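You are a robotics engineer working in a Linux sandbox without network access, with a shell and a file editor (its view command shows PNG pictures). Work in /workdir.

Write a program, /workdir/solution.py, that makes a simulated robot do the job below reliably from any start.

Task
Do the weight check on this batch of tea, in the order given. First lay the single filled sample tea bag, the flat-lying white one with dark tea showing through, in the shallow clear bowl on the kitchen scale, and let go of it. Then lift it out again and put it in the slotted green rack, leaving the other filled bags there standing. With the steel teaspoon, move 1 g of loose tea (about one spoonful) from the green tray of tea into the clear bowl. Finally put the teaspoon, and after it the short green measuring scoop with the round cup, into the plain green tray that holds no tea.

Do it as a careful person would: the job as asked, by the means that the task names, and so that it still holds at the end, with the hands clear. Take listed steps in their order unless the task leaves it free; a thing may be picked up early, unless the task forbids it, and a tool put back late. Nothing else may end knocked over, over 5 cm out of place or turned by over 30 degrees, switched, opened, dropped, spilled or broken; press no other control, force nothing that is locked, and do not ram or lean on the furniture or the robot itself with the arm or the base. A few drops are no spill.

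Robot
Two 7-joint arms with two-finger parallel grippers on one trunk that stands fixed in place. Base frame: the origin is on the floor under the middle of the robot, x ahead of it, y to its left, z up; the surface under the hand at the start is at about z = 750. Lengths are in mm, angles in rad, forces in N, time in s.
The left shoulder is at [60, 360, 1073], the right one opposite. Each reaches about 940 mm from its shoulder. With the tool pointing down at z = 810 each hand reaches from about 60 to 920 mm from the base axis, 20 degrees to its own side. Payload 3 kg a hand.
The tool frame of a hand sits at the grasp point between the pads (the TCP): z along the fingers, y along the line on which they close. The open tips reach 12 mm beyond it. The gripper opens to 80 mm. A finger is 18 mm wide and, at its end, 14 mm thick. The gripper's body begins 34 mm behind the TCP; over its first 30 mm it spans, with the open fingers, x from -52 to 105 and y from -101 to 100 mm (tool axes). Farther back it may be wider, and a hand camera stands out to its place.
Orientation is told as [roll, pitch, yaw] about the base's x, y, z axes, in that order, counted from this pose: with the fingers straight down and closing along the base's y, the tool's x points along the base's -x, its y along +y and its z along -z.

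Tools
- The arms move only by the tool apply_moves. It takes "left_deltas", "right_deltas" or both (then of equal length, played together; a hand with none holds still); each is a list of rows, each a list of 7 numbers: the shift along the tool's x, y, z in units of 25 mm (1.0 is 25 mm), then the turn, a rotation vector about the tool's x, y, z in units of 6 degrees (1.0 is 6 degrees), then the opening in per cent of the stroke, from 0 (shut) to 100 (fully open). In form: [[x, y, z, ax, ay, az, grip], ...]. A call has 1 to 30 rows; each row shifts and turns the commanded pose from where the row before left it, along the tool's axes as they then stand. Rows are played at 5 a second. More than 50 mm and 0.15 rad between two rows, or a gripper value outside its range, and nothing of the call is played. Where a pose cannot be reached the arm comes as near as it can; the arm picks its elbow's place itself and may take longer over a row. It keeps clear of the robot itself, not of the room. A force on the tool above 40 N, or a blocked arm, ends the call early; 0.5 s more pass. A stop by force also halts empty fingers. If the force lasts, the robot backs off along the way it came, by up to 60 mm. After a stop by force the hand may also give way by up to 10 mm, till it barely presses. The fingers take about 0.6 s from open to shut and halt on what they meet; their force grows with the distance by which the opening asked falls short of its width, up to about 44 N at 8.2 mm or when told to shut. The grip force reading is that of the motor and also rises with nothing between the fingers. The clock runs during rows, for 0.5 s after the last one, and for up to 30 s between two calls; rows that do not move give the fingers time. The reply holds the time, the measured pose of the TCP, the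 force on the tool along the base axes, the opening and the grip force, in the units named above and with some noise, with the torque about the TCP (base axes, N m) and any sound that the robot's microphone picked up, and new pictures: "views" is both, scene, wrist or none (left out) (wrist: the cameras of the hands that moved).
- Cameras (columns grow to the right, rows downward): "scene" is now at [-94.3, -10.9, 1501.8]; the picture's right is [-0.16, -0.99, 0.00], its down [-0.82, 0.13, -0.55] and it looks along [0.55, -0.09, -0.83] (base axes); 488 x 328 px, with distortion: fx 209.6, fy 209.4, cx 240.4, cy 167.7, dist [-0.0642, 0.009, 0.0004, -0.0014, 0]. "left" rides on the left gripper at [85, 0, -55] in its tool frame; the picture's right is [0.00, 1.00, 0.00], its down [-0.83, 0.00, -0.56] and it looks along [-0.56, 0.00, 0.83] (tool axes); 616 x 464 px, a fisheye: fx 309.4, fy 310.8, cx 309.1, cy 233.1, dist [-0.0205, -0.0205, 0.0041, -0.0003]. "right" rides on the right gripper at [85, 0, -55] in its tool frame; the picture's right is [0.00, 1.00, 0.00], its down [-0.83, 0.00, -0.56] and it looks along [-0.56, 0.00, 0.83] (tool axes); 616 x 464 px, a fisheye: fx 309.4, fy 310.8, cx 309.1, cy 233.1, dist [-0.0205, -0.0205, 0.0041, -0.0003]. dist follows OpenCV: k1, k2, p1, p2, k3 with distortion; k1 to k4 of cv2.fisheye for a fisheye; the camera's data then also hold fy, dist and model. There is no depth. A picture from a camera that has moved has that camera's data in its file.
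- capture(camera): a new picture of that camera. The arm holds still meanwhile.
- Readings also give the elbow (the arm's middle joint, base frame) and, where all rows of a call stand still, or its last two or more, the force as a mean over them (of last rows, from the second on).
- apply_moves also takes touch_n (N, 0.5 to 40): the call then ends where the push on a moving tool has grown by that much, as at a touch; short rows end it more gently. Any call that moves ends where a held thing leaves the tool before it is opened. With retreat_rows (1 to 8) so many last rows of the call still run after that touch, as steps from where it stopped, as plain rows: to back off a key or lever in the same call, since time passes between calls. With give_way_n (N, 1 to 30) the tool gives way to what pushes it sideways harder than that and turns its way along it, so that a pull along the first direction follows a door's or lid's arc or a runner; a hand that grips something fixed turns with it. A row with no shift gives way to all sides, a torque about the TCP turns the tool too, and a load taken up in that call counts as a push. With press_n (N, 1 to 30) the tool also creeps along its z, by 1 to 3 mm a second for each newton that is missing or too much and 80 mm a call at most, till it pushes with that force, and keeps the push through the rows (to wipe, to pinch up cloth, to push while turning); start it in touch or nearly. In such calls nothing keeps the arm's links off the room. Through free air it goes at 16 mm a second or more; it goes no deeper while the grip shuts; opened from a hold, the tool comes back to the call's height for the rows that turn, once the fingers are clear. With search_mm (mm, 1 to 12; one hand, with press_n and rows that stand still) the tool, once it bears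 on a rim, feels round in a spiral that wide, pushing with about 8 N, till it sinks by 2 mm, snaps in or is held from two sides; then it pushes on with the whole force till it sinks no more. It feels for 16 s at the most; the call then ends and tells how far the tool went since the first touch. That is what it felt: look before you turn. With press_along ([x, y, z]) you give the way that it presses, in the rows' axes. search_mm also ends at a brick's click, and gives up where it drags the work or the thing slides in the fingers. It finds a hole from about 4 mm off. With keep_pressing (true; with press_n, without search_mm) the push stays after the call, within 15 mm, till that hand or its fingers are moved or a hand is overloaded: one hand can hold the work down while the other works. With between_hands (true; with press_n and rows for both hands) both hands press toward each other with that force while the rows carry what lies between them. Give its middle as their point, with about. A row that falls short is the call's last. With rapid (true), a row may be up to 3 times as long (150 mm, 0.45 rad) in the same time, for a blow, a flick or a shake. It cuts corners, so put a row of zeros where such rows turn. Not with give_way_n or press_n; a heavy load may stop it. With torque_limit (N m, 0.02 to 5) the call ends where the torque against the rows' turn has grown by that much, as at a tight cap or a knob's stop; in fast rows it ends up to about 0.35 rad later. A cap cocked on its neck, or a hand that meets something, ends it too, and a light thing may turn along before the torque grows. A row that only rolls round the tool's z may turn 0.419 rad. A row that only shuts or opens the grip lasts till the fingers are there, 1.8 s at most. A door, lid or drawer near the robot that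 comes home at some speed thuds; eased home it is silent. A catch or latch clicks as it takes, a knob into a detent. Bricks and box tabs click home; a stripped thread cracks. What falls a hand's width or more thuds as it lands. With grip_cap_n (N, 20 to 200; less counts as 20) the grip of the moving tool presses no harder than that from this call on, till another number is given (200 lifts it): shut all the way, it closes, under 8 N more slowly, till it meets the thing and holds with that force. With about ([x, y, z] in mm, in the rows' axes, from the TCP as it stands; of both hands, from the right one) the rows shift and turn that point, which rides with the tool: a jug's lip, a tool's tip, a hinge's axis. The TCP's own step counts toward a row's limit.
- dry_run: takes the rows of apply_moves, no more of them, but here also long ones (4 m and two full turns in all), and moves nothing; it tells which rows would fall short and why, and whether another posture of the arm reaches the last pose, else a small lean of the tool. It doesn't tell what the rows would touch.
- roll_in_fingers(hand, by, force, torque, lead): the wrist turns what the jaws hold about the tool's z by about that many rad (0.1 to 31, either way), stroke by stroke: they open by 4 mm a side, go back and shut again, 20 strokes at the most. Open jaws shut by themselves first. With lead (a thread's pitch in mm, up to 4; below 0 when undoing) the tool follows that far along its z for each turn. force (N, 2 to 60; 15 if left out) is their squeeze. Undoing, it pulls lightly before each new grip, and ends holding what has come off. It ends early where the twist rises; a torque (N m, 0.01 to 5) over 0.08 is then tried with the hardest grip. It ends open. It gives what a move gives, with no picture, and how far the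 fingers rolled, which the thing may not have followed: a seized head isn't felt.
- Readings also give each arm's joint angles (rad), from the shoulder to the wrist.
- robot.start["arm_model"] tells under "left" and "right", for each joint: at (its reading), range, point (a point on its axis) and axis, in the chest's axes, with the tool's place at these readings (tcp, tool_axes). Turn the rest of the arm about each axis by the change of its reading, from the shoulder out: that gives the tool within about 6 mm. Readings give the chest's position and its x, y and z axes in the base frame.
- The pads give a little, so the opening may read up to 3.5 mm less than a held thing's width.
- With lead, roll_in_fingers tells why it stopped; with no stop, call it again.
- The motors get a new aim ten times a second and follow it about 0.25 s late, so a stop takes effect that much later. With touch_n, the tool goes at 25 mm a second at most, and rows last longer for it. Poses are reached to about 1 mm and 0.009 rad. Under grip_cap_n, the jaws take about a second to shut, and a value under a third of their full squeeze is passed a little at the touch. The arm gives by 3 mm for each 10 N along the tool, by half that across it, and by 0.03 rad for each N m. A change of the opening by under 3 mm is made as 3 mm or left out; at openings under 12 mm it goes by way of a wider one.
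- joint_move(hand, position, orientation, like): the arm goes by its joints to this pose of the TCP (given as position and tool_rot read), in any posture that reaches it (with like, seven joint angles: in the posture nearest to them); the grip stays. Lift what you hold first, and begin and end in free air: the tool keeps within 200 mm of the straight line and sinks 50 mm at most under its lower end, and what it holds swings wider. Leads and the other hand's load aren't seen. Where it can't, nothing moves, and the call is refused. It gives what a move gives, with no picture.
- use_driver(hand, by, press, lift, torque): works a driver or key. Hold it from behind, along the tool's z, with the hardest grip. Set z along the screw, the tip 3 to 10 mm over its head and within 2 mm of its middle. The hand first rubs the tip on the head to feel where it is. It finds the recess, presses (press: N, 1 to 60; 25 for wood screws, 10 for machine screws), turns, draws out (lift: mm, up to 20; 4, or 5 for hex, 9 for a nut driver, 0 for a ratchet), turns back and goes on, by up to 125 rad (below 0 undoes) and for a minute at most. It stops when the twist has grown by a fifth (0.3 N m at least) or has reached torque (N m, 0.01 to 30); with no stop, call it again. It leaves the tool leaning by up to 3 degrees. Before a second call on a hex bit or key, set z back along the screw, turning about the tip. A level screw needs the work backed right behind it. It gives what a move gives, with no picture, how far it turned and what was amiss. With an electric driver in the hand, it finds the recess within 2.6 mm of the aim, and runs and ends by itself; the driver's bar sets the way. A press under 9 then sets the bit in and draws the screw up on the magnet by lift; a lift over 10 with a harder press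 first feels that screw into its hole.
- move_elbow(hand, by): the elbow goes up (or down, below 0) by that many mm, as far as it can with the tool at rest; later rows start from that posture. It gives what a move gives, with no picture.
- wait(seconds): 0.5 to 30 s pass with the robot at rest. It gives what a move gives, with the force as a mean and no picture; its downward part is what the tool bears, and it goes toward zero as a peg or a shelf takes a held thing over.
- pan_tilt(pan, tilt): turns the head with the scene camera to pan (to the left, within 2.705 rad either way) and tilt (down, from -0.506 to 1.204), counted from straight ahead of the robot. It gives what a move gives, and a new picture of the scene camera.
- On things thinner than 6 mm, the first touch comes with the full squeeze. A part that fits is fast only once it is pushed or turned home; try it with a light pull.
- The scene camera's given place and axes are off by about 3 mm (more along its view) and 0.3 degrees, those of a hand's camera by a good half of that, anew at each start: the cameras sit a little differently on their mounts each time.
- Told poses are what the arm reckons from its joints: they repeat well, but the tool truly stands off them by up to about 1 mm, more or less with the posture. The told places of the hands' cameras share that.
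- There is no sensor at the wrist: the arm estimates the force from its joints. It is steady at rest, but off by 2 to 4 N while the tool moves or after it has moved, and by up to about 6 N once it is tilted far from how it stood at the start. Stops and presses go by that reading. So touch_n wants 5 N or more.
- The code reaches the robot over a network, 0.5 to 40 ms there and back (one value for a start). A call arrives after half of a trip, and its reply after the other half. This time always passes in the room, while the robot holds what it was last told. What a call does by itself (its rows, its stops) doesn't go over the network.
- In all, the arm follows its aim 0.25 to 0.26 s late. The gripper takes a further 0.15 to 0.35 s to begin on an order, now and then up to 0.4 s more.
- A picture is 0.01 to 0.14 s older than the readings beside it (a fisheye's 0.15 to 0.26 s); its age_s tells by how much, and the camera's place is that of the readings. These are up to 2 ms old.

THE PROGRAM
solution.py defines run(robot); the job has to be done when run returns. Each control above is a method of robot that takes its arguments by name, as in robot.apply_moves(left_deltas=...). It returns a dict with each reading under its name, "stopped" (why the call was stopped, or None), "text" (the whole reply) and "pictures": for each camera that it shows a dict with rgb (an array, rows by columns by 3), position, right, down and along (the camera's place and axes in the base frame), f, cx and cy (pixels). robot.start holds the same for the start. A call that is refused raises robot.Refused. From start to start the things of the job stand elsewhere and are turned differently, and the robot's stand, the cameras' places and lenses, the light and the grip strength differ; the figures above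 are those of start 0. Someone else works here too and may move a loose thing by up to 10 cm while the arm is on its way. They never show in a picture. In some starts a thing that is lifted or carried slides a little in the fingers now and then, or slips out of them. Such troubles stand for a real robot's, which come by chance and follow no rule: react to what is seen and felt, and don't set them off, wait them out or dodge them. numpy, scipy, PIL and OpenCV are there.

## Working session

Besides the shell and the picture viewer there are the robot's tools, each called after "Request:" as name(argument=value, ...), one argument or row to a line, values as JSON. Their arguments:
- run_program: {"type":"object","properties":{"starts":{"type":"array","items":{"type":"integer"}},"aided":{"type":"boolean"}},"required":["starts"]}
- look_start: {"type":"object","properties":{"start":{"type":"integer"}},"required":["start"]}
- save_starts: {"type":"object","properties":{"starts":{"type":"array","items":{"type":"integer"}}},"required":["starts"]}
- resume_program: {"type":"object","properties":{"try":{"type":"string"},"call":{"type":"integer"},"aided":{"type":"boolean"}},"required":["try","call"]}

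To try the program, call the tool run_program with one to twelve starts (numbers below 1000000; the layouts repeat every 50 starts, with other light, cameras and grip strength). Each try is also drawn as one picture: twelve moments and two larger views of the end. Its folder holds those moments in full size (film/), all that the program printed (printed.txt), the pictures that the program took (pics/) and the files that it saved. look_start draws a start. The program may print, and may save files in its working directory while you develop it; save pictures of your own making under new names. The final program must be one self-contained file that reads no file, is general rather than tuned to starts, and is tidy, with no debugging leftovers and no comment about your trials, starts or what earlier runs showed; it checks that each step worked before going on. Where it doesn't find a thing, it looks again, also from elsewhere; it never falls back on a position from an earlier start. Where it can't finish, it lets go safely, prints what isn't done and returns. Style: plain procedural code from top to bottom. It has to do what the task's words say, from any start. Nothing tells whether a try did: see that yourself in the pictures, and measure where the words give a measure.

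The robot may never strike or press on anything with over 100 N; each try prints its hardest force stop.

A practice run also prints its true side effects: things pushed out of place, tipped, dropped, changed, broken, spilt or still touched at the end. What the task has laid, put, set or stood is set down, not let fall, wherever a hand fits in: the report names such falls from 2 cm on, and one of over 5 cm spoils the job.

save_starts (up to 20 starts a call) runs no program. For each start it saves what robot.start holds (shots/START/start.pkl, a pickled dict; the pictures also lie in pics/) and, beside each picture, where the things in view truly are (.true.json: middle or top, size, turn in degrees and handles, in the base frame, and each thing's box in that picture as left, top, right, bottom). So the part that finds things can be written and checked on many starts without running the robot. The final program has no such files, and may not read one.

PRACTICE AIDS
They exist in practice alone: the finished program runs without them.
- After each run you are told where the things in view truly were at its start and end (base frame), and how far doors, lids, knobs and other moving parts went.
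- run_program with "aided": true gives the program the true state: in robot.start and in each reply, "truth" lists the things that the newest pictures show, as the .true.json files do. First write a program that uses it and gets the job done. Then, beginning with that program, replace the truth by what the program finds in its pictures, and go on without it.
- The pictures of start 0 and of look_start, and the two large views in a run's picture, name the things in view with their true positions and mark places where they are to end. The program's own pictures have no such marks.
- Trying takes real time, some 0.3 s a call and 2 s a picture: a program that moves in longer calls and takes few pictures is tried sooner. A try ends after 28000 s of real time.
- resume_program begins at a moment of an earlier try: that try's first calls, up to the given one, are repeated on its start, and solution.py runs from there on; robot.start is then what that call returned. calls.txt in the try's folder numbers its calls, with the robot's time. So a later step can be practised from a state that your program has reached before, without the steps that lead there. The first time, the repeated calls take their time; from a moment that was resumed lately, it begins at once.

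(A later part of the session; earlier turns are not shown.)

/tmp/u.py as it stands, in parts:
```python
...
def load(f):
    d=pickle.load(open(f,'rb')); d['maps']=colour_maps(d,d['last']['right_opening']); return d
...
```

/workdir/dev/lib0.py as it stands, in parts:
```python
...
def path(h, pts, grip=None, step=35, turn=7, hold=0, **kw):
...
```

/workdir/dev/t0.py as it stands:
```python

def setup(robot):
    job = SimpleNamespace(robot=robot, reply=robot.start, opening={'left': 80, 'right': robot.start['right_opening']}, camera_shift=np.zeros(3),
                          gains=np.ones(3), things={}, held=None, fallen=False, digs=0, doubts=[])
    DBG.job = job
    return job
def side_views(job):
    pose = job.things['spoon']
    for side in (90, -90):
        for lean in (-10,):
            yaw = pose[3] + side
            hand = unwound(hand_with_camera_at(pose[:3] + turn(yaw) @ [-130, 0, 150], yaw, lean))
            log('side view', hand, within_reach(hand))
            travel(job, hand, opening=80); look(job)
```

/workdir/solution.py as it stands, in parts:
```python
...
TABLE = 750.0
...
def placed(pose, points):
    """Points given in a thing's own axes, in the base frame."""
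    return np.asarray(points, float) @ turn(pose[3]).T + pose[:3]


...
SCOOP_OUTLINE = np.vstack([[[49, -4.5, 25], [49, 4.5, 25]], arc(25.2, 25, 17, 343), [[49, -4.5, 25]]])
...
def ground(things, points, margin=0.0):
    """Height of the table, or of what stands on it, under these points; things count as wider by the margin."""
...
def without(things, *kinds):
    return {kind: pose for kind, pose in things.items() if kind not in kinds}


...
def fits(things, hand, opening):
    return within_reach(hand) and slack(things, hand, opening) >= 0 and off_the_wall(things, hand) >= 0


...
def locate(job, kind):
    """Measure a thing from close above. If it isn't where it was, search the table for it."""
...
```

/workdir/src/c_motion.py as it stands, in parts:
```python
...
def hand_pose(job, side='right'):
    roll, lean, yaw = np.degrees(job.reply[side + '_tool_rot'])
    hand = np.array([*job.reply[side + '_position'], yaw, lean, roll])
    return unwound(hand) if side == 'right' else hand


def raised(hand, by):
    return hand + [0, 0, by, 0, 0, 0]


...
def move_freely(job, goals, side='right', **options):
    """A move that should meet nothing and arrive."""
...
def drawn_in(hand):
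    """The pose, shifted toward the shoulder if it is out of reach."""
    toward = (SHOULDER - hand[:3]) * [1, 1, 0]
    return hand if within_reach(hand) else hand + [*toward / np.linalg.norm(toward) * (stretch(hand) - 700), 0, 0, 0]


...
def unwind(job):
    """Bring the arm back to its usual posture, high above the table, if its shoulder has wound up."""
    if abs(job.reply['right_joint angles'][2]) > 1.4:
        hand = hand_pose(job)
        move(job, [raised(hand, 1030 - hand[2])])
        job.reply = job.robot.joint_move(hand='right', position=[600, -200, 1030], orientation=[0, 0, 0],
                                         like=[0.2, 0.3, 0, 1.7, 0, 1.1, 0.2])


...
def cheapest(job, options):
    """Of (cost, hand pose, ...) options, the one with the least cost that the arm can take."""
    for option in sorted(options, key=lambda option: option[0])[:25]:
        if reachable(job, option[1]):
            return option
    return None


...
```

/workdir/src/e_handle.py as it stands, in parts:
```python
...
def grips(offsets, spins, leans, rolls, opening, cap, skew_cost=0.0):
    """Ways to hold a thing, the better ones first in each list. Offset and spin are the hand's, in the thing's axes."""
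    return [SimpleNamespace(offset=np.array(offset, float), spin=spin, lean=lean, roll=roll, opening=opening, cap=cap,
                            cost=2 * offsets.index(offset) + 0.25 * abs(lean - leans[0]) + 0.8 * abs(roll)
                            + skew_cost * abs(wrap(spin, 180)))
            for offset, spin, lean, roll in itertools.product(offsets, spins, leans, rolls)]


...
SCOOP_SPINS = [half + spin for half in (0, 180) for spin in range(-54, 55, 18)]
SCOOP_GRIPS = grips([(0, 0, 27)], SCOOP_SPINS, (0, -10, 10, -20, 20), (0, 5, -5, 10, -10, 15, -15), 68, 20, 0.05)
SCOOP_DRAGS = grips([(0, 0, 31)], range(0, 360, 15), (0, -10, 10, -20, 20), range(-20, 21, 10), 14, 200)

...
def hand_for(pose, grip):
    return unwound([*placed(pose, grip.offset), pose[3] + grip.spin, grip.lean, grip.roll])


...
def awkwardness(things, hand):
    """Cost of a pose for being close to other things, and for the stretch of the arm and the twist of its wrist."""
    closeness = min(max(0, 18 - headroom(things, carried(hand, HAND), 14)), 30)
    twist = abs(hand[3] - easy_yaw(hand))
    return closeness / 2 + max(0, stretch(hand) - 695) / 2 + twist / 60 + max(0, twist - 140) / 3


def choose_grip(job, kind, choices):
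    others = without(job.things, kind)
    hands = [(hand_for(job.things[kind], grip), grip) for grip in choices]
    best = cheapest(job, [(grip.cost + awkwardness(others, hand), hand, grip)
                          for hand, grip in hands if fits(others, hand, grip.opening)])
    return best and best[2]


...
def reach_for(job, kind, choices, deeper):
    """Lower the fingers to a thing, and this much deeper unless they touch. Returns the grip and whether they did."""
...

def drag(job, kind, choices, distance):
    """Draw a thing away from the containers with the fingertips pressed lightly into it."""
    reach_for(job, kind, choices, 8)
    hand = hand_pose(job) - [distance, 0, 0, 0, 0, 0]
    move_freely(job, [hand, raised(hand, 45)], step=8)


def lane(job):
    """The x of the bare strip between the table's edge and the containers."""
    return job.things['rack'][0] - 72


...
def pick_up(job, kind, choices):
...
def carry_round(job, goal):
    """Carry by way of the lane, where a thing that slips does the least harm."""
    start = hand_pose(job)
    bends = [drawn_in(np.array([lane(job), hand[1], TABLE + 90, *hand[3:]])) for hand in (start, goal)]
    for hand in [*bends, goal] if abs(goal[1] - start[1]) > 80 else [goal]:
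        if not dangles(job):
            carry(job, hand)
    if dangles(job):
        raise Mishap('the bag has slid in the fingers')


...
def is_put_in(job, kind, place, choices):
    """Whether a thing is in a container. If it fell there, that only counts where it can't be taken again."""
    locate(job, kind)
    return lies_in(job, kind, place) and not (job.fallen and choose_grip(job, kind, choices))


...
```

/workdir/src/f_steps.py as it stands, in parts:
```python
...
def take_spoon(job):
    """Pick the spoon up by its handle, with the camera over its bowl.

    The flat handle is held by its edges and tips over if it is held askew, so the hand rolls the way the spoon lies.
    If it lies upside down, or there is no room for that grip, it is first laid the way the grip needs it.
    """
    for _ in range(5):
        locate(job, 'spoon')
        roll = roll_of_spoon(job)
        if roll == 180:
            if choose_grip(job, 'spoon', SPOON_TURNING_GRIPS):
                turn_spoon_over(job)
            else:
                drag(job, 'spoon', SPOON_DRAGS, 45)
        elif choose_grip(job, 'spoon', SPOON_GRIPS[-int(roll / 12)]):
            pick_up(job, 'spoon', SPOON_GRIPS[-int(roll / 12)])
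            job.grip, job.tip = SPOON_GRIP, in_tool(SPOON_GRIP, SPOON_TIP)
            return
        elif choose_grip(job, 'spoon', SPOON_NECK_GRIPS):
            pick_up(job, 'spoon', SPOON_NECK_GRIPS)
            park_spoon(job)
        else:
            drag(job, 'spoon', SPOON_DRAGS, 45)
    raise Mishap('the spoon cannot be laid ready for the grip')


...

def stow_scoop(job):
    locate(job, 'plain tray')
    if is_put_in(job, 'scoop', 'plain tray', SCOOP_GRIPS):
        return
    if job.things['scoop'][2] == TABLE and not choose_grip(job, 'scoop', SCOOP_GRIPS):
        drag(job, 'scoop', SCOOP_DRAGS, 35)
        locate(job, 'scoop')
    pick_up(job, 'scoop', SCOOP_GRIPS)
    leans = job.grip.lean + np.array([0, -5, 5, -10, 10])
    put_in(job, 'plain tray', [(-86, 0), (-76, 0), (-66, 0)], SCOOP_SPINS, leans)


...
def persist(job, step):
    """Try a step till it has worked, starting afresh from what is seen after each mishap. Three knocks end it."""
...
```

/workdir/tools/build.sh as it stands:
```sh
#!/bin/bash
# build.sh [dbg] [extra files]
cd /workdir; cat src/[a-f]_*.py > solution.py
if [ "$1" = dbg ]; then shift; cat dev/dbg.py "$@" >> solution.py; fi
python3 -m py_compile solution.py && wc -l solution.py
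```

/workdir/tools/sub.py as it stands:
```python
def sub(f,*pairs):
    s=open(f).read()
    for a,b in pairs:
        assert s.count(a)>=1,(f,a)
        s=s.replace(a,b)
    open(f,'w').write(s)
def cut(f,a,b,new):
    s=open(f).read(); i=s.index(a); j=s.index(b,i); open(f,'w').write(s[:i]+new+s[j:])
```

```bash
cd /workdir; cut -c1-260 runs/047_start262/log.txt; python3 - <<'E'
import pickle,glob,numpy as np
R=[]
for f in sorted(glob.glob('runs/04[145]*/p*.pkl')):
    p=pickle.load(open(f,'rb')); R.append((f[5:],p['last']['right_joint angles'],p['hand']))
J=np.array([r[1] for r in R]); print(len(J),J.min(0),J.max(0))
from collections import defaultdict
d=defaultdict(list)
for f,j,h in R: d[f.split('_',2)[2][:-4]].append(j)
for k,v in d.items(): v=np.array(v); print(k,len(v),'j3',v[:,2].min(),v[:,2].max(),'j5',v[:,4].min(),v[:,4].max(),'j6',v[:,5].min())
for f,j,h in R:
    if abs(j[4])>1.45: print(f,j,h.round())
E
```

```text
 372.4  start [-1.035, 0.642, 0.965, 2.185, 1.918, -0.415, -1.901] [234.0, -521.0, 1298.0] [ 550.  -491.6  835.9  -25.   -19.6   10.4] 48.6
 372.4  right hand would fall short: row 2, 3, 4, 5 (row 2: joint 5, 6 at its end (1 is at the shoulder); short by 21.0 mm and 0.035 rad; another posture of the arm reaches the last pose)
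 373.4  elbow [-0.976, 0.606, 0.892, 2.157, 2.039, -0.379, -2.0] [238.1, -508.2, 1302.8] [ 550.5 -491.3  836.3  -25.   -19.6   10.3] 48.6
 373.4  right hand would fall short: row 2, 3, 4, 5 (row 2: joint 5, 6 at its end (1 is at the shoulder); short by 19.0 mm and 0.035 rad; another posture of the arm reaches the last pose)
 374.5  elbow [-0.878, 0.562, 0.757, 2.107, 2.281, -0.332, -2.227] [244.2, -492.0, 1307.9] [ 550.4 -491.2  836.3  -25.   -19.6   10.4] 48.6
 374.5  right hand would fall short: row 2, 3, 4, 5 (row 2: joint 5, 6 at its end (1 is at the shoulder); short by 21.0 mm and 0.035 rad; another posture of the arm reaches the last pose)
 376.5  upright [-0.545, 0.621, 0.363, 1.827, 2.84, -0.571, -2.728] [285.8, -462.9, 1285.0] [ 554.9 -490.5  837.6  -25.2   -9.2    4.4] 48.6
 376.5  right hand would fall short: row 1, 2, 3, 4, 5 (row 1: joint 5, 6 at its end (1 is at the shoulder); short by 58.0 mm and 0.122 rad; another posture of the arm reaches the last pose)
 377.3  elbow [-0.545, 0.623, 0.363, 1.827, 2.84, -0.571, -2.728] [285.8, -462.9, 1285.0] [ 554.9 -490.5  837.6  -25.2   -9.2    4.4] 48.6
 377.3  right hand would fall short: row 1, 2, 3, 4, 5 (row 1: joint 5, 6 at its end (1 is at the shoulder); short by 58.0 mm and 0.122 rad; another posture of the arm reaches the last pose)
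1792 [-0.813 -0.098 -0.906  0.752 -1.859 -0.215 -3.637] [1.688 1.133 0.838 2.93  1.902 1.655 2.077]
survey 170 j3 -0.068 0.321 j5 -0.051 0.12 j6 1.309
calibrate_camera 68 j3 -0.162 0.216 j5 -0.571 0.588 j6 0.792
locate 571 j3 -0.744 0.452 j5 -0.278 0.489 j6 0.792
approach 164 j3 -0.763 0.798 j5 -1.447 1.902 j6 -0.215
put_in 136 j3 -0.421 0.447 j5 -0.803 0.34 j6 0.356
shed_bag 70 j3 -0.344 0.243 j5 -0.185 0.342 j6 1.152
roll_of_spoon 58 j3 -0.906 0.625 j5 -0.501 0.398 j6 0.166
measure_spoon 97 j3 -0.817 0.635 j5 -1.812 -0.302 j6 -0.157
weigh_by_eye 458 j3 -0.887 0.838 j5 -1.859 0.117 j6 -0.211
041_start160/p037_weigh_by_eye.pkl [0.279, 0.293, 0.049, 2.313, -1.557, 0.169, -1.34] [ 563. -132.  876.  182.   32.    0.]
041_start160/p038_weigh_by_eye.pkl [-0.138, 0.326, 0.476, 2.314, -1.639, 0.276, -1.326] [ 564. -133.  878.  181.   32.   -0.]
041_start160/p039_weigh_by_eye.pkl [-0.028, 0.312, 0.365, 2.311, -1.627, 0.25, -1.312] [ 564. -134.  877.  181.   32.   -0.]
041_start160/p040_weigh_by_eye.pkl [0.079, 0.3, 0.255, 2.313, -1.607, 0.22, -1.321] [ 563. -133.  877.  182.   32.    0.]
041_start160/p041_weigh_by_eye.pkl [0.346, 0.297, -0.024, 2.309, -1.574, 0.143, -1.311] [ 564. -133.  876.  182.   32.   -0.]
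041_start160/p042_weigh_by_eye.pkl [0.559, 0.304, -0.244, 2.307, -1.538, 0.094, -1.307] [ 564. -132.  877.  181.   32.   -0.]
041_start160/p043_weigh_by_eye.pkl [0.058, 0.305, 0.276, 2.309, -1.613, 0.222, -1.319] [ 564. -132.  878.  182.   32.   -0.]
041_start160/p044_weigh_by_eye.pkl [0.293, 0.295, 0.031, 2.309, -1.564, 0.164, -1.328] [ 564. -132.  876.  182.   32.    0.]
041_start160/p045_weigh_by_eye.pkl [0.463, 0.298, -0.145, 2.307, -1.541, 0.12, -1.326] [ 565. -133.  877.  182.   32.    0.]
041_start160/p046_weigh_by_eye.pkl [-0.274, 0.354, 0.625, 2.316, -1.67, 0.33, -1.33] [ 563. -133.  877.  182.   32.    0.]
041_start160/p047_weigh_by_eye.pkl [-0.106, 0.326, 0.447, 2.309, -1.648, 0.265, -1.319] [ 564. -132.  877.  182.   32.   -0.]
041_start160/p048_measure_spoon.pkl [0.063, 0.293, 0.469, 2.492, -1.573, 0.321, -1.166] [442. -86. 829. 181.  24.   0.]
041_start160/p060_weigh_by_eye.pkl [-0.155, 0.337, 0.499, 2.307, -1.6, 0.291, -1.368] [ 566. -132.  876.  181.   31.    0.]
041_start160/p061_weigh_by_eye.pkl [-0.012, 0.312, 0.349, 2.311, -1.58, 0.241, -1.363] [ 565. -132.  877.  182.   31.    0.]
041_start160/p062_weigh_by_eye.pkl [0.028, 0.312, 0.309, 2.306, -1.576, 0.232, -1.356] [ 566. -132.  877.  181.   32.   -0.]
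041_start160/p063_measure_spoon.pkl [0.194, 0.278, 0.333, 2.492, -1.531, 0.272, -1.196] [442. -85. 830. 182.  24.   0.]
041_start161/p029_weigh_by_eye.pkl [-0.33, 0.307, 0.557, 2.37, -1.541, 0.229, -1.518] [ 564. -182.  877.  181.   28.    0.]
041_start161/p030_weigh_by_eye.pkl [-0.106, 0.279, 0.328, 2.372, -1.492, 0.169, -1.529] [ 564. -182.  876.  181.   28.    0.]
041_start161/p032_weigh_by_eye.pkl [-0.195, 0.288, 0.417, 2.37, -1.524, 0.187, -1.518] [ 564. -182.  876.  182.   28.    0.]
041_start161/p033_weigh_by_eye.pkl [0.058, 0.272, 0.161, 2.367, -1.48, 0.134, -1.517] [ 565. -182.  876.  181.   29.    0.]
041_start161/p034_weigh_by_eye.pkl [-0.443, 0.339, 0.674, 2.368, -1.557, 0.267, -1.529] [ 564. -182.  876.  182.   28.    0.]
041_start161/p035_weigh_by_eye.pkl [-0.239, 0.291, 0.464, 2.374, -1.517, 0.204, -1.525] [ 563. -182.  876.  181.   28.    0.]
041_start161/p036_weigh_by_eye.pkl [0.002, 0.269, 0.213, 2.374, -1.463, 0.133, -1.543] [ 564. -182.  878.  181.   28.   -0.]
041_start161/p037_measure_spoon.pkl [0.138, 0.223, 0.253, 2.574, -1.466, 0.171, -1.356] [ 442. -136.  831.  182.   20.   -0.]
041_start161/p038_weigh_by_eye.pkl [-0.223, 0.286, 0.445, 2.379, -1.503, 0.19, -1.532] [ 561. -182.  876.  181.   28.   -0.]
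041_start161/p039_weigh_by_eye.pkl [0.021, 0.262, 0.199, 2.382, -1.477, 0.141, -1.524] [ 561. -182.  876.  181.   28.    0.]
041_start161/p040_weigh_by_eye.pkl [-0.538, 0.36, 0.773, 2.377, -1.581, 0.302, -1.525] [ 561. -182.  875.  182.   28.    0.]
041_start161/p041_weigh_by_eye.pkl [-0.37, 0.311, 0.6, 2.379, -1.546, 0.239, -1.515] [ 560. -181.  877.  181.   28.   -0.]
041_start161/p042_weigh_by_eye.pkl [-0.213, 0.284, 0.438, 2.381, -1.499, 0.192, -1.532] [ 561. -181.  876.  181.   28.   -0.]
041_start161/p044_weigh_by_eye.pkl [-0.339, 0.307, 0.565, 2.379, -1.541, 0.227, -1.522] [ 560. -182.  876.  182.   28.    0.]
041_start161/p045_weigh_by_eye.pkl [-0.178, 0.279, 0.4, 2.382, -1.494, 0.18, -1.536] [ 560. -182.  876.  181.   28.   -0.]
041_start161/p047_weigh_by_eye.pkl [-0.225, 0.288, 0.449, 2.381, -1.492, 0.197, -1.545] [ 561. -182.  876.  181.   28.    0.]
041_start161/p048_weigh_by_eye.pkl [-0.005, 0.265, 0.227, 2.382, -1.457, 0.148, -1.538] [ 561. -182.  876.  181.   28.    0.]
041_start161/p049_weigh_by_eye.pkl [-0.508, 0.346, 0.742, 2.379, -1.58, 0.286, -1.513] [ 560. -182.  876.  181.   28.   -0.]
041_start161/p050_measure_spoon.pkl [0.009, 0.232, 0.391, 2.576, -1.491, 0.215, -1.337] [ 439. -135.  830.  182.   20.    0.]
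041_start162/p044_approach.pkl [-0.358, 0.316, 0.202, 2.423, 1.454, 0.105, -1.22] [ 541. -492.  832.  -25.  -20.   15.]
041_start163/p033_weigh_by_eye.pkl [-0.222, 0.501, 0.436, 2.082, -1.56, 0.251, -1.571] [ 664. -183.  876.  181.   33.    0.]
041_start163/p034_weigh_by_eye.pkl [-0.099, 0.475, 0.3, 2.086, -1.541, 0.195, -1.557] [ 662. -183.  876.  181.   34.    0.]
041_start163/p036_weigh_by_eye.pkl [-0.012, 0.464, 0.204, 2.087, -1.489, 0.159, -1.583] [ 662. -184.  877.  182.   33.    0.]
041_start163/p038_weigh_by_eye.pkl [-0.145, 0.485, 0.344, 2.084, -1.546, 0.202, -1.573] [ 662. -184.  876.  182.   34.   -0.]
041_start163/p039_measure_spoon.pkl [-0.065, 0.412, 0.394, 2.318, -1.559, 0.257, -1.396] [ 544. -136.  830.  181.   25.   -0.]
041_start164/p034_weigh_by_eye.pkl [0.003, 0.311, 0.332, 2.32, -1.466, 0.234, -1.468] [ 564. -132.  876.  181.   29.    0.]
041_start164/p038_weigh_by_eye.pkl [-0.079, 0.318, 0.415, 2.321, -1.485, 0.255, -1.464] [ 564. -133.  877.  182.   29.    0.]
041_start164/p039_weigh_by_eye.pkl [0.026, 0.307, 0.307, 2.321, -1.47, 0.227, -1.461] [ 564. -133.  876.  181.   30.    0.]
041_start164/p048_weigh_by_eye.pkl [-0.087, 0.318, 0.428, 2.327, -1.48, 0.264, -1.468] [ 562. -133.  876.  182.   29.    0.]
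041_start164/p049_weigh_by_eye.pkl [0.051, 0.3, 0.281, 2.328, -1.457, 0.215, -1.466] [ 562. -133.  876.  181.   29.    0.]
041_start165/p039_measure_spoon.pkl [0.126, 0.272, 0.096, 2.512, -1.461, 0.086, -1.51] [ 492. -187.  830.  181.   20.   -0.]
041_start166/p034_weigh_by_eye.pkl [0.705, 0.309, -0.506, 2.327, -1.684, -0.021, -1.216] [ 564. -183.  876.  181.   32.    0.]
041_start166/p035_weigh_by_eye.pkl [-0.517, 0.358, 0.757, 2.363, -1.78, 0.316, -1.326] [ 564. -184.  876.  181.   32.    0.]
041_start166/p036_weigh_by_eye.pkl [-0.353, 0.316, 0.586, 2.358, -1.723, 0.251, -1.34] [ 564. -183.  876.  181.   31.    0.]
041_start166/p037_weigh_by_eye.pkl [-0.178, 0.286, 0.405, 2.353, -1.735, 0.197, -1.3] [ 564. -183.  877.  181.   32.    0.]
041_start166/p038_weigh_by_eye.pkl [-0.508, 0.358, 0.75, 2.361, -1.751, 0.316, -1.354] [ 565. -183.  876.  181.   32.    1.]
041_start166/p039_weigh_by_eye.pkl [-0.337, 0.314, 0.571, 2.356, -1.744, 0.253, -1.321] [ 564. -183.  876.  181.   32.    0.]
041_start166/p040_weigh_by_eye.pkl [-0.164, 0.29, 0.389, 2.349, -1.719, 0.197, -1.307] [ 565. -183.  876.  181.   32.    0.]
041_start166/p041_weigh_by_eye.pkl [-0.459, 0.337, 0.693, 2.361, -1.761, 0.284, -1.328] [ 564. -184.  877.  181.   32.    0.]
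041_start166/p042_weigh_by_eye.pkl [-0.269, 0.3, 0.497, 2.354, -1.742, 0.225, -1.306] [ 564. -183.  876.  181.   32.   -0.]
041_start166/p043_weigh_by_eye.pkl [-0.099, 0.283, 0.325, 2.349, -1.723, 0.185, -1.297] [ 565. -183.  876.  181.   32.    0.]
041_start166/p044_weigh_by_eye.pkl [-0.422, 0.333, 0.656, 2.358, -1.751, 0.272, -1.33] [ 565. -183.  876.  181.   32.   -0.]
041_start166/p045_weigh_by_eye.pkl [-0.246, 0.295, 0.476, 2.356, -1.728, 0.218, -1.319] [ 563. -182.  877.  181.   32.    0.]
041_start166/p046_measure_spoon.pkl [-0.079, 0.253, 0.485, 2.548, -1.703, 0.26, -1.134] [ 446. -135.  830.  181.   24.    0.]
041_start166/p059_weigh_by_eye.pkl [-0.229, 0.293, 0.456, 2.365, -1.569, 0.206, -1.466] [ 565. -182.  877.  181.   29.    0.]
041_start166/p060_weigh_by_eye.pkl [0.112, 0.271, 0.108, 2.361, -1.543, 0.129, -1.445] [ 564. -182.  875.  181.   30.    1.]
041_start166/p061_weigh_by_eye.pkl [-0.305, 0.307, 0.534, 2.363, -1.58, 0.227, -1.47] [ 565. -182.  877.  181.   29.   -0.]
041_start166/p062_weigh_by_eye.pkl [-0.166, 0.286, 0.393, 2.363, -1.562, 0.192, -1.461] [ 565. -181.  877.  181.   29.    0.]
041_start166/p063_weigh_by_eye.pkl [0.141, 0.264, 0.077, 2.363, -1.543, 0.117, -1.44] [ 564. -181.  878.  181.   30.    0.]
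041_start166/p064_weigh_by_eye.pkl [-0.093, 0.281, 0.316, 2.361, -1.552, 0.173, -1.466] [ 566. -182.  876.  181.   29.    0.]
041_start166/p065_weigh_by_eye.pkl [0.194, 0.269, 0.019, 2.365, -1.497, 0.096, -1.478] [ 565. -181.  876.  181.   29.    0.]
041_start166/p066_measure_spoon.pkl [0.316, 0.225, 0.084, 2.557, -1.515, 0.155, -1.276] [ 446. -133.  830.  181.   22.    0.]
041_start168/p032_measure_spoon.pkl [0.902, 0.232, -0.646, 2.618, -1.553, -0.049, -1.314] [ 441. -187.  831.  182.   20.    0.]
041_start168/p033_weigh_by_eye.pkl [0.45, 0.267, -0.374, 2.391, -1.567, -0.054, -1.471] [ 563. -234.  877.  181.   29.    0.]
041_start168/p036_weigh_by_eye.pkl [-0.389, 0.276, 0.489, 2.402, -1.639, 0.145, -1.513] [ 563. -235.  877.  182.   29.    0.]
041_start168/p037_weigh_by_eye.pkl [-0.599, 0.318, 0.702, 2.403, -1.686, 0.202, -1.504] [ 562. -235.  876.  181.   29.   -0.]
041_start168/p038_weigh_by_eye.pkl [-0.339, 0.272, 0.438, 2.395, -1.658, 0.134, -1.482] [ 564. -235.  876.  181.   29.    0.]
041_start168/p039_weigh_by_eye.pkl [-0.405, 0.278, 0.503, 2.402, -1.658, 0.145, -1.496] [ 562. -235.  877.  181.   29.    0.]
041_start168/p040_weigh_by_eye.pkl [-0.48, 0.291, 0.583, 2.402, -1.646, 0.173, -1.517] [ 564. -235.  877.  181.   29.    0.]
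041_start168/p041_weigh_by_eye.pkl [-0.054, 0.246, 0.143, 2.396, -1.634, 0.059, -1.471] [ 562. -234.  877.  181.   29.    0.]
041_start168/p042_weigh_by_eye.pkl [-0.503, 0.297, 0.606, 2.402, -1.665, 0.178, -1.501] [ 563. -235.  876.  181.   29.    0.]
041_start168/p043_measure_spoon.pkl [-0.333, 0.223, 0.586, 2.62, -1.698, 0.192, -1.278] [ 440. -187.  830.  181.   21.   -0.]
041_start168/p044_weigh_by_eye.pkl [-0.614, 0.312, 0.719, 2.41, -1.703, 0.208, -1.485] [ 560. -234.  877.  181.   29.   -0.]
041_start168/p045_weigh_by_eye.pkl [-0.333, 0.269, 0.433, 2.398, -1.703, 0.131, -1.438] [ 560. -235.  875.  181.   29.    0.]
041_start168/p046_measure_spoon.pkl [-0.183, 0.206, 0.443, 2.618, -1.74, 0.161, -1.215] [ 437. -186.  830.  181.   21.   -0.]
041_start168/p051_approach.pkl [0.005, 0.192, -0.171, 2.608, 1.902, 0.014, -1.847] [ 432. -511.  832.  -12.  -20.   -0.]
044_start203/p033_weigh_by_eye.pkl [-0.188, 0.29, 0.405, 2.365, -1.539, 0.183, -1.508] [ 566. -184.  877.  182.   29.    0.]
044_start203/p034_weigh_by_eye.pkl [-0.428, 0.33, 0.658, 2.367, -1.593, 0.258, -1.494] [ 565. -182.  877.  182.   29.    0.]
044_start203/p035_weigh_by_eye.pkl [-0.276, 0.304, 0.497, 2.361, -1.567, 0.209, -1.489] [ 566. -183.  877.  181.   29.   -0.]
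044_start203/p036_weigh_by_eye.pkl [-0.019, 0.276, 0.232, 2.363, -1.522, 0.147, -1.494] [ 566. -184.  876.  181.   29.    0.]
044_start203/p037_weigh_by_eye.pkl [-0.41, 0.33, 0.639, 2.361, -1.587, 0.26, -1.491] [ 566. -183.  877.  181.   29.    0.]
044_start203/p038_measure_spoon.pkl [0.37, 0.227, 0.024, 2.56, -1.457, 0.14, -1.337] [ 447. -135.  830.  181.   21.    0.]
044_start204/p037_weigh_by_eye.pkl [-0.435, 0.391, 0.545, 2.278, -1.482, 0.202, -1.709] [ 612. -233.  876.  181.   28.    0.]
044_start204/p038_measure_spoon.pkl [-0.293, 0.311, 0.529, 2.503, -1.501, 0.218, -1.511] [ 494. -184.  831.  181.   20.    0.]
044_start206/p029_weigh_by_eye.pkl [-0.298, 0.412, 0.52, 2.232, -1.499, 0.257, -1.607] [ 614. -182.  876.  182.   30.    0.]
044_start207/p043_weigh_by_eye.pkl [0.586, 0.293, -0.38, 2.314, -1.791, 0.017, -1.124] [ 564. -184.  877.  181.   33.    0.]
044_start207/p044_weigh_by_eye.pkl [-0.435, 0.337, 0.67, 2.354, -1.798, 0.278, -1.295] [ 565. -183.  876.  181.   33.   -0.]
044_start207/p045_weigh_by_eye.pkl [-0.25, 0.3, 0.478, 2.347, -1.784, 0.222, -1.271] [ 565. -183.  876.  182.   33.    0.]
044_start207/p046_weigh_by_eye.pkl [-0.061, 0.279, 0.288, 2.342, -1.777, 0.175, -1.244] [ 565. -183.  877.  182.   33.    0.]
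044_start207/p047_weigh_by_eye.pkl [-0.225, 0.297, 0.457, 2.346, -1.803, 0.223, -1.246] [ 565. -183.  877.  182.   33.    0.]
044_start207/p048_weigh_by_eye.pkl [0.056, 0.274, 0.168, 2.339, -1.772, 0.145, -1.227] [ 564. -182.  876.  181.   32.   -0.]
044_start207/p049_weigh_by_eye.pkl [-0.042, 0.274, 0.267, 2.344, -1.772, 0.171, -1.241] [ 564. -183.  877.  181.   33.    0.]
044_start207/p050_weigh_by_eye.pkl [-0.185, 0.29, 0.412, 2.349, -1.772, 0.199, -1.269] [ 564. -183.  877.  181.   32.   -0.]
044_start207/p051_weigh_by_eye.pkl [0.056, 0.274, 0.164, 2.335, -1.794, 0.141, -1.208] [ 565. -184.  877.  181.   33.   -0.]
044_start207/p052_weigh_by_eye.pkl [-0.332, 0.314, 0.567, 2.351, -1.784, 0.248, -1.29] [ 565. -183.  876.  182.   33.    0.]
044_start207/p053_weigh_by_eye.pkl [-0.08, 0.283, 0.305, 2.34, -1.782, 0.178, -1.241] [ 565. -184.  876.  181.   33.    0.]
044_start207/p054_measure_spoon.pkl [0.106, 0.236, 0.302, 2.543, -1.733, 0.223, -1.086] [ 445. -136.  830.  181.   25.    0.]
044_start208/p033_weigh_by_eye.pkl [-0.178, 0.384, 0.384, 2.229, -1.578, 0.201, -1.496] [ 613. -184.  878.  181.   32.   -0.]
044_start208/p034_weigh_by_eye.pkl [0.021, 0.361, 0.178, 2.231, -1.525, 0.141, -1.511] [ 613. -184.  878.  182.   32.    0.]
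044_start208/p036_weigh_by_eye.pkl [-0.251, 0.398, 0.464, 2.229, -1.588, 0.232, -1.511] [ 614. -185.  877.  181.   31.    0.]
044_start208/p037_weigh_by_eye.pkl [-0.019, 0.37, 0.218, 2.229, -1.52, 0.152, -1.525] [ 614. -184.  876.  181.   31.    0.]
044_start208/p038_weigh_by_eye.pkl [-0.195, 0.393, 0.403, 2.227, -1.581, 0.208, -1.504] [ 613. -184.  876.  181.   31.   -0.]
044_start208/p039_weigh_by_eye.pkl [-0.01, 0.368, 0.208, 2.229, -1.545, 0.147, -1.501] [ 612. -184.  876.  181.   31.    0.]
044_start208/p040_weigh_by_eye.pkl [-0.084, 0.374, 0.288, 2.229, -1.543, 0.178, -1.51] [ 613. -185.  876.  181.   31.    0.]
044_start208/p041_weigh_by_eye.pkl [0.059, 0.365, 0.134, 2.229, -1.527, 0.127, -1.503] [ 613. -185.  876.  181.   32.    0.]
044_start208/p042_measure_spoon.pkl [0.173, 0.305, 0.18, 2.442, -1.539, 0.175, -1.325] [ 494. -137.  830.  181.   23.   -0.]
044_start208/p043_weigh_by_eye.pkl [-0.08, 0.367, 0.284, 2.239, -1.583, 0.164, -1.477] [ 608. -183.  876.  182.   32.   -0.]
044_start208/p044_weigh_by_eye.pkl [0.185, 0.354, 0.009, 2.238, -1.532, 0.094, -1.468] [ 608. -183.  875.  181.   32.    0.]
044_start208/p045_weigh_by_eye.pkl [-0.079, 0.368, 0.286, 2.239, -1.546, 0.175, -1.51] [ 609. -183.  875.  182.   31.    0.]
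044_start208/p046_measure_spoon.pkl [0.056, 0.307, 0.302, 2.452, -1.559, 0.206, -1.318] [ 489. -136.  830.  181.   23.   -0.]
044_start211/p028_weigh_by_eye.pkl [0.148, 0.262, 0.061, 2.374, -1.471, 0.105, -1.522] [ 564. -184.  877.  182.   29.    0.]
044_start211/p029_weigh_by_eye.pkl [-0.312, 0.305, 0.534, 2.368, -1.527, 0.218, -1.529] [ 565. -184.  877.  181.   28.   -0.]
044_start211/p030_measure_spoon.pkl [-0.117, 0.253, 0.51, 2.566, -1.543, 0.244, -1.307] [ 443. -137.  830.  181.   21.    0.]
044_start211/p031_weigh_by_eye.pkl [0.038, 0.278, 0.188, 2.327, -1.838, 0.155, -1.164] [ 567. -182.  878.  181.   34.   -0.]
044_start211/p032_weigh_by_eye.pkl [-0.433, 0.34, 0.67, 2.347, -1.838, 0.288, -1.257] [ 567. -184.  876.  182.   34.    0.]
044_start211/p033_weigh_by_eye.pkl [-0.232, 0.297, 0.466, 2.34, -1.852, 0.225, -1.199] [ 566. -183.  878.  181.   34.    0.]
044_start211/p034_weigh_by_eye.pkl [-0.347, 0.318, 0.581, 2.346, -1.852, 0.248, -1.227] [ 566. -183.  877.  182.   34.   -0.]
044_start211/p035_weigh_by_eye.pkl [-0.155, 0.29, 0.386, 2.337, -1.848, 0.195, -1.189] [ 566. -182.  878.  181.   34.   -0.]
044_start211/p036_weigh_by_eye.pkl [0.065, 0.278, 0.161, 2.327, -1.859, 0.145, -1.148] [ 565. -183.  876.  182.   34.    0.]
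044_start211/p037_measure_spoon.pkl [0.241, 0.227, 0.169, 2.539, -1.812, 0.197, -0.997] [ 444. -137.  830.  182.   26.   -0.]
045_start212/p049_approach.pkl [-0.283, 0.312, 0.127, 2.419, 1.464, 0.127, -1.218] [ 542. -491.  832.  -25.  -20.   15.]
045_start214/p044_weigh_by_eye.pkl [0.117, 0.297, 0.223, 2.321, -1.529, 0.218, -1.377] [ 561. -132.  875.  181.   31.    0.]
045_start214/p045_weigh_by_eye.pkl [0.159, 0.293, 0.175, 2.325, -1.515, 0.194, -1.386] [ 560. -131.  876.  181.   30.   -0.]
045_start214/p048_weigh_by_eye.pkl [-0.051, 0.311, 0.391, 2.323, -1.552, 0.248, -1.393] [ 560. -132.  877.  182.   30.   -0.]
045_start214/p049_weigh_by_eye.pkl [0.164, 0.291, 0.171, 2.327, -1.504, 0.195, -1.4] [ 560. -131.  876.  181.   30.    0.]
045_start214/p050_weigh_by_eye.pkl [0.244, 0.288, 0.084, 2.325, -1.503, 0.168, -1.393] [ 560. -131.  877.  181.   31.   -0.]
045_start214/p051_weigh_by_eye.pkl [0.449, 0.29, -0.124, 2.328, -1.459, 0.127, -1.398] [ 560. -132.  876.  181.   31.    0.]
045_start214/p052_weigh_by_eye.pkl [-0.365, 0.382, 0.723, 2.321, -1.618, 0.365, -1.391] [ 561. -131.  876.  181.   30.    0.]
045_start214/p053_weigh_by_eye.pkl [-0.202, 0.333, 0.552, 2.325, -1.593, 0.302, -1.379] [ 560. -132.  876.  182.   31.    0.]
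045_start214/p054_weigh_by_eye.pkl [-0.105, 0.318, 0.449, 2.323, -1.552, 0.265, -1.396] [ 560. -131.  877.  181.   30.   -0.]
045_start214/p055_weigh_by_eye.pkl [0.01, 0.304, 0.33, 2.325, -1.545, 0.237, -1.386] [ 560. -131.  876.  182.   31.    0.]
045_start214/p056_measure_spoon.pkl [0.173, 0.272, 0.36, 2.505, -1.501, 0.278, -1.215] [437. -85. 830. 181.  23.   0.]
045_start215/p037_measure_spoon.pkl [-0.127, 0.284, 0.354, 2.51, -1.518, 0.159, -1.482] [ 491. -186.  830.  181.   21.    0.]
045_start215/p038_weigh_by_eye.pkl [-0.492, 0.414, 0.607, 2.255, -1.792, 0.223, -1.431] [ 612. -232.  876.  182.   33.   -0.]
045_start215/p039_weigh_by_eye.pkl [-0.225, 0.361, 0.328, 2.246, -1.763, 0.133, -1.389] [ 611. -232.  877.  181.   33.    0.]
045_start215/p040_weigh_by_eye.pkl [-0.18, 0.36, 0.281, 2.239, -1.784, 0.117, -1.363] [ 612. -232.  876.  182.   33.    0.]
045_start215/p041_measure_spoon.pkl [-0.037, 0.278, 0.284, 2.484, -1.806, 0.169, -1.169] [ 488. -185.  830.  181.   25.    0.]
045_start216/p030_weigh_by_eye.pkl [-0.3, 0.305, 0.522, 2.367, -1.597, 0.215, -1.47] [ 564. -183.  876.  182.   29.    0.]
045_start216/p031_weigh_by_eye.pkl [-0.028, 0.271, 0.243, 2.367, -1.55, 0.141, -1.47] [ 564. -182.  878.  182.   29.   -0.]
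045_start216/p032_weigh_by_eye.pkl [-0.421, 0.332, 0.653, 2.363, -1.606, 0.267, -1.478] [ 565. -183.  876.  181.   29.    0.]
045_start216/p033_weigh_by_eye.pkl [-0.26, 0.297, 0.482, 2.363, -1.583, 0.206, -1.47] [ 565. -183.  878.  181.   29.    0.]
045_start216/p034_weigh_by_eye.pkl [0.049, 0.269, 0.161, 2.365, -1.534, 0.124, -1.475] [ 565. -184.  877.  182.   29.    0.]
045_start216/p035_weigh_by_eye.pkl [-0.365, 0.319, 0.588, 2.363, -1.609, 0.236, -1.468] [ 565. -183.  877.  182.   29.   -0.]
045_start216/p036_weigh_by_eye.pkl [-0.176, 0.288, 0.396, 2.365, -1.562, 0.182, -1.475] [ 564. -182.  876.  181.   29.   -0.]
045_start216/p037_weigh_by_eye.pkl [0.175, 0.269, 0.038, 2.361, -1.522, 0.105, -1.463] [ 565. -183.  876.  182.   30.    0.]
045_start216/p038_weigh_by_eye.pkl [-0.005, 0.274, 0.223, 2.363, -1.532, 0.148, -1.478] [ 565. -182.  876.  182.   29.    0.]
045_start216/p039_measure_spoon.pkl [0.133, 0.229, 0.258, 2.566, -1.555, 0.18, -1.274] [ 442. -137.  830.  182.   21.    0.]
045_start216/p040_weigh_by_eye.pkl [-0.307, 0.3, 0.536, 2.374, -1.613, 0.223, -1.443] [ 560. -182.  876.  182.   29.    0.]
045_start216/p041_weigh_by_eye.pkl [-0.199, 0.284, 0.422, 2.374, -1.606, 0.188, -1.429] [ 560. -182.  876.  181.   30.   -0.]
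045_start216/p042_weigh_by_eye.pkl [0.103, 0.262, 0.11, 2.37, -1.562, 0.113, -1.436] [ 561. -182.  876.  182.   30.    0.]
045_start216/p043_weigh_by_eye.pkl [-0.112, 0.276, 0.333, 2.37, -1.59, 0.171, -1.429] [ 561. -182.  876.  181.   30.    0.]
045_start216/p044_measure_spoon.pkl [0.059, 0.23, 0.342, 2.569, -1.581, 0.201, -1.241] [ 438. -135.  830.  181.   21.   -0.]
045_start218/p030_measure_spoon.pkl [0.974, 0.264, -0.714, 2.606, -1.497, -0.077, -1.337] [ 447. -184.  830.  181.   20.   -0.]
045_start218/p032_weigh_by_eye.pkl [-0.703, 0.363, 0.822, 2.395, -1.737, 0.265, -1.478] [ 566. -232.  876.  181.   30.    0.]
045_start218/p033_weigh_by_eye.pkl [-0.522, 0.312, 0.634, 2.386, -1.724, 0.192, -1.445] [ 566. -232.  876.  181.   30.   -0.]
045_start218/p034_weigh_by_eye.pkl [-0.703, 0.363, 0.826, 2.393, -1.742, 0.272, -1.466] [ 567. -232.  876.  181.   30.    0.]
045_start218/p035_weigh_by_eye.pkl [-0.4, 0.288, 0.506, 2.386, -1.67, 0.155, -1.475] [ 566. -232.  876.  181.   29.   -0.]
045_start218/p036_weigh_by_eye.pkl [-0.719, 0.37, 0.838, 2.395, -1.737, 0.272, -1.482] [ 566. -232.  876.  181.   30.    0.]
045_start218/p037_weigh_by_eye.pkl [-0.344, 0.281, 0.45, 2.384, -1.702, 0.14, -1.436] [ 565. -232.  876.  181.   30.   -0.]
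045_start218/p038_weigh_by_eye.pkl [-0.269, 0.272, 0.374, 2.377, -1.717, 0.119, -1.414] [ 567. -231.  877.  181.   30.   -0.]
045_start218/p039_weigh_by_eye.pkl [-0.367, 0.283, 0.475, 2.384, -1.703, 0.154, -1.44] [ 566. -232.  876.  181.   30.    0.]
045_start218/p040_weigh_by_eye.pkl [-0.344, 0.281, 0.454, 2.382, -1.712, 0.15, -1.429] [ 566. -232.  876.  181.   30.    0.]
045_start218/p041_measure_spoon.pkl [-0.161, 0.218, 0.421, 2.595, -1.731, 0.164, -1.227] [ 447. -185.  831.  181.   22.   -0.]
045_start218/p042_weigh_by_eye.pkl [-0.599, 0.321, 0.714, 2.4, -1.735, 0.22, -1.449] [ 562. -232.  876.  181.   30.    0.]
045_start218/p043_weigh_by_eye.pkl [-0.286, 0.269, 0.393, 2.388, -1.714, 0.126, -1.417] [ 563. -232.  876.  181.   30.    0.]
045_start218/p044_measure_spoon.pkl [-0.106, 0.209, 0.372, 2.601, -1.735, 0.159, -1.206] [ 444. -184.  830.  181.   22.   -0.]
045_start218/p049_approach.pkl [0.621, 0.253, -0.763, 2.642, 1.799, 0.134, -1.651] [ 435. -509.  832.  -13.  -20.    0.]
045_start257/p031_weigh_by_eye.pkl [0.759, 0.311, -0.564, 2.37, -1.454, -0.044, -1.438] [ 562. -183.  875.  181.   30.    0.]
045_start257/p032_weigh_by_eye.pkl [0.658, 0.295, -0.461, 2.36, -1.525, -0.01, -1.381] [ 563. -183.  876.  181.   30.    0.]
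045_start257/p033_weigh_by_eye.pkl [-0.272, 0.298, 0.501, 2.363, -1.665, 0.222, -1.386] [ 563. -183.  877.  181.   31.    0.]
045_start257/p034_weigh_by_eye.pkl [0.023, 0.269, 0.197, 2.361, -1.613, 0.145, -1.389] [ 562. -183.  876.  181.   30.    0.]
045_start257/p035_weigh_by_eye.pkl [-0.024, 0.271, 0.244, 2.361, -1.613, 0.157, -1.398] [ 563. -183.  877.  182.   30.    0.]
045_start257/p036_weigh_by_eye.pkl [0.276, 0.265, -0.07, 2.358, -1.59, 0.073, -1.382] [ 563. -182.  877.  182.   30.   -0.]
045_start257/p037_weigh_by_eye.pkl [-0.199, 0.286, 0.421, 2.365, -1.642, 0.192, -1.396] [ 562. -184.  876.  181.   30.   -0.]
045_start257/p038_weigh_by_eye.pkl [-0.485, 0.34, 0.721, 2.37, -1.665, 0.284, -1.424] [ 562. -183.  877.  181.   30.    0.]
045_start257/p039_weigh_by_eye.pkl [-0.319, 0.304, 0.548, 2.367, -1.655, 0.229, -1.403] [ 562. -182.  877.  181.   30.    0.]
045_start257/p040_measure_spoon.pkl [-0.175, 0.258, 0.579, 2.567, -1.639, 0.276, -1.206] [ 440. -136.  830.  181.   23.    0.]
045_start257/p041_weigh_by_eye.pkl [-0.389, 0.312, 0.618, 2.375, -1.705, 0.244, -1.368] [ 558. -183.  876.  181.   31.   -0.]
045_start257/p042_weigh_by_eye.pkl [-0.182, 0.279, 0.405, 2.368, -1.676, 0.187, -1.358] [ 559. -183.  876.  181.   31.   -0.]
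045_start257/p043_weigh_by_eye.pkl [0.169, 0.26, 0.047, 2.361, -1.642, 0.112, -1.339] [ 560. -183.  876.  181.   31.    0.]
045_start257/p044_weigh_by_eye.pkl [-0.225, 0.286, 0.454, 2.367, -1.677, 0.209, -1.363] [ 561. -183.  877.  181.   31.    0.]
045_start257/p045_weigh_by_eye.pkl [-0.117, 0.272, 0.339, 2.368, -1.662, 0.175, -1.363] [ 560. -184.  877.  181.   31.    0.]
045_start257/p046_weigh_by_eye.pkl [-0.515, 0.347, 0.752, 2.377, -1.726, 0.3, -1.377] [ 559. -183.  876.  182.   31.    0.]
045_start257/p047_weigh_by_eye.pkl [-0.286, 0.295, 0.517, 2.37, -1.707, 0.225, -1.34] [ 559. -183.  876.  181.   31.    0.]
045_start257/p048_weigh_by_eye.pkl [-0.093, 0.272, 0.318, 2.367, -1.681, 0.171, -1.339] [ 559. -182.  876.  182.   31.    0.]
045_start257/p049_weigh_by_eye.pkl [-0.415, 0.321, 0.648, 2.372, -1.702, 0.264, -1.374] [ 560. -184.  876.  181.   31.    0.]
045_start257/p050_measure_spoon.pkl [-0.225, 0.262, 0.635, 2.573, -1.677, 0.29, -1.175] [ 436. -135.  830.  181.   23.    0.]
```

```bash
cd /workdir
cat > /tmp/e.py <<'E'
import sys; sys.path.insert(0,'tools')
from sub import *
sub('src/c_motion.py',('''if its shoulder has wound up."""
    if abs(job.reply['right_joint angles'][2]) > 1.4:
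''','''if its shoulder or wrist has wound up."""
    _, _, shoulder, _, forearm, wrist, _ = job.reply['right_joint angles']
    if abs(shoulder) > 1.4 or (abs(forearm) > np.pi / 2 and wrist < 0):
'''))
sub('src/e_handle.py',('''SCOOP_GRIPS = grips([(0, 0, 27)], SCOOP_SPINS, (0, -10, 10, -20, 20), (0, 5, -5, 10, -10, 15, -15), 68, 20, 0.05)
''','''SCOOP_GRIPS = grips([(0, 0, 27)], SCOOP_SPINS, (0, -10, 10), (0, 5, -5), 68, 20, 0.05)
SLANTED_SCOOP_GRIPS = grips([(0, 0, 27)], SCOOP_SPINS, (0, -10, 10, -20, 20), range(-15, 16, 5), 68, 20, 0.05)
'''),
('''    bends = [drawn_in(np.array([lane(job), hand[1], TABLE + 90, *hand[3:]])) for hand in (start, goal)]
''','''    bends = [drawn_in(np.array([x, hand[1], TABLE + 90, *hand[3:]]))
             for x, hand in ((min(start[0], lane(job)), start), (lane(job), goal))]
'''),
('''def choose_grip(job, kind, choices):
    others = without(job.things, kind)
    hands = [(hand_for(job.things[kind], grip), grip) for grip in choices]
    best = cheapest(job, [(grip.cost + awkwardness(others, hand), hand, grip)
                          for hand, grip in hands if fits(others, hand, grip.opening)])
    return best and best[2]
''','''def fitting(job, kind, choices, shift=(0, 0)):
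    """The grips that there is room for, if the thing lay this far from its place."""
    others, pose = without(job.things, kind), job.things[kind] + [*shift, 0, 0]
    return [grip for grip in choices if fits(others, hand_for(pose, grip), grip.opening)]


def choose_grip(job, kind, choices):
    others = without(job.things, kind)
    hands = [(hand_for(job.things[kind], grip), grip) for grip in fitting(job, kind, choices)]
    best = cheapest(job, [(grip.cost + awkwardness(others, hand), hand, grip) for hand, grip in hands])
    return best and best[2]
'''))
cut('src/e_handle.py','def drag(','def lane(job)','''def drag(job, kind, choices, way):
    """Draw a thing over the table through these shifts from its place, with the fingertips pressed into it."""
    for shift in way:
        choices = fitting(job, kind, choices, shift)
    reach_for(job, kind, choices, 8)
    hands = [hand_pose(job) + [*shift, 0, 0, 0, 0] for shift in way]
    move_freely(job, [*hands, raised(hands[-1], 45)], step=8)


''')
sub('src/f_steps.py',('SPOON_DRAGS, 45)','SPOON_DRAGS, [(-45, 0)])'))
cut('src/f_steps.py','def stow_scoop(',"    leans = job.grip.lean",'''def draw_scoop_clear(job):
    """Slide the scoop out to the lane and along it, till there is ample room to take it."""
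    outward, way = min(0, lane(job) - 20 - job.things['scoop'][0]), []
    for along in range(0, 241, 30):
        way.append((outward, along))
        if len(fitting(job, 'scoop', SCOOP_GRIPS, way[-1])) > 30:
            break
    drag(job, 'scoop', SCOOP_DRAGS, way)
    locate(job, 'scoop')


def stow_scoop(job):
    locate(job, 'plain tray')
    if is_put_in(job, 'scoop', 'plain tray', SLANTED_SCOOP_GRIPS):
        return
    if job.things['scoop'][2] == TABLE and not choose_grip(job, 'scoop', SCOOP_GRIPS):
        draw_scoop_clear(job)
    pick_up(job, 'scoop', SCOOP_GRIPS if choose_grip(job, 'scoop', SCOOP_GRIPS) else SLANTED_SCOOP_GRIPS)
''')
E
python3 /tmp/e.py; tools/build.sh dbg; cat > /tmp/t.py <<'E'
import sys; sys.path.insert(0,'/workdir')
import os; os.chdir('/tmp')
from solution import *
from collections import Counter
p = pickle.load(open('/workdir/runs/041_start162/p047_locate.pkl', 'rb'))
rng=np.random.default_rng(0); C=Counter()
for n in range(150):
    d=np.array([rng.choice([-100,-50,0]),rng.choice([50,0,-50]),0,0])
    th={k:v+d for k,v in p['things'].items()}
    th['scoop']=np.array([rng.uniform(520,565),rng.uniform(-520,-280),750,rng.uniform(-180,180)])+d
    others=without(th,'scoop')
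    if ground(others,placed(th['scoop'],SCOOP_OUTLINE),4).max()>750: continue
    job=SimpleNamespace(things=th)
    def best(G):
        o=[(g.cost+awkwardness(others,hand_for(th['scoop'],g)),g) for g in G]
        if not o: return None
        g=min(o,key=lambda x:x[0])[1]; return (g.lean,g.roll)
    G=fitting(job,'scoop',SCOOP_GRIPS)
    if G: C['grip',best(G)]+=1; continue
    outward, way = min(0, lane(job) - 20 - th['scoop'][0]), []
    for along in range(0, 241, 30):
        way.append((outward, along))
        if len(fitting(job, 'scoop', SCOOP_GRIPS, way[-1])) > 30: break
    G=fitting(job,'scoop',SCOOP_DRAGS)
    for s in way: G=fitting(job,'scoop',G,s)
    C['drag',best(G)]+=1; C['len',along]+=1
print(sorted(C.items(),key=str))
E
time python3 /tmp/t.py
```

```text
1270 solution.py
[(('drag', (-10, 0)), 1), (('drag', (-20, 0)), 2), (('drag', (0, 0)), 1), (('drag', (10, 0)), 2), (('drag', (20, 0)), 1), (('grip', (-10, -5)), 1), (('grip', (-10, 0)), 37), (('grip', (-10, 5)), 1), (('grip', (0, 0)), 52), (('grip', (10, -5)), 1), (('grip', (10, 0)), 25), (('len', 0), 1), (('len', 120), 3), (('len', 30), 1), (('len', 90), 2)]
real	0m24.036s
user	0m24.132s
sys	0m0.040s
```

```bash
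cd /workdir; sed -i 's/range(0, 360, 15), (0, -10, 10, -20, 20), range(-20, 21, 10), 14, 200)/range(0, 360, 15), (0, -10, 10), range(-20, 21, 10), 14, 200)/' src/e_handle.py; cat > dev/t6.py <<'E'

def run(robot):
    job = setup(robot)
    x = robot.start['right_position'][0]
    p = pickle.load(open('/workdir/runs/' + ('045_start218/p048_locate.pkl' if x < 530 else '045_start262/p045_approach.pkl'), 'rb'))
    job.things = p['things']; job.camera_shift = p['shift']; job.gains = p['gains']
    persist(job, stow_scoop)
    persist(job, withdraw)
E
tools/build.sh dbg dev/t0.py dev/t6.py; grep -n "spot pic scoop" runs/045_start218/log.txt | cut -c1-120; python3 -c "
import pickle;p=pickle.load(open('runs/045_start218/p048_locate.pkl','rb'));print(p['last']['t'],p['hand'])"; grep capture runs/045_start218/calls.txt | tail -5
```

```text
1292 solution.py
87: 434.6   spot pic scoop [ 435.1 -507.9  750.   -65.7] 130 -> ([ 434.5 -509.9  750.   -66.6] 0.25) p48 err [ 0.3  1.5 
90: 441.1     spot pic scoop [ 434.5 -509.9  750.   -66.6] 120 -> ([ 430.5 -510.3  750.   -66.3] 0.16) p49 err [-3.7  1.
95: 468.0   spot pic scoop [607.8 -15.2 753.  -15.2] 130 -> ([610.5 -11.7 753.    0. ] 0.36) p51 err [-0.1 -0.3 13. ] ti
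434.6 [ 4.78600000e+02 -5.07000000e+02  8.64600000e+02  1.14591559e-01
  1.49541985e+01  0.00000000e+00]
268 429.7 s capture
271 434.6 s capture
277 441.1 s capture
289 458.6 s capture
296 468.0 s capture
```

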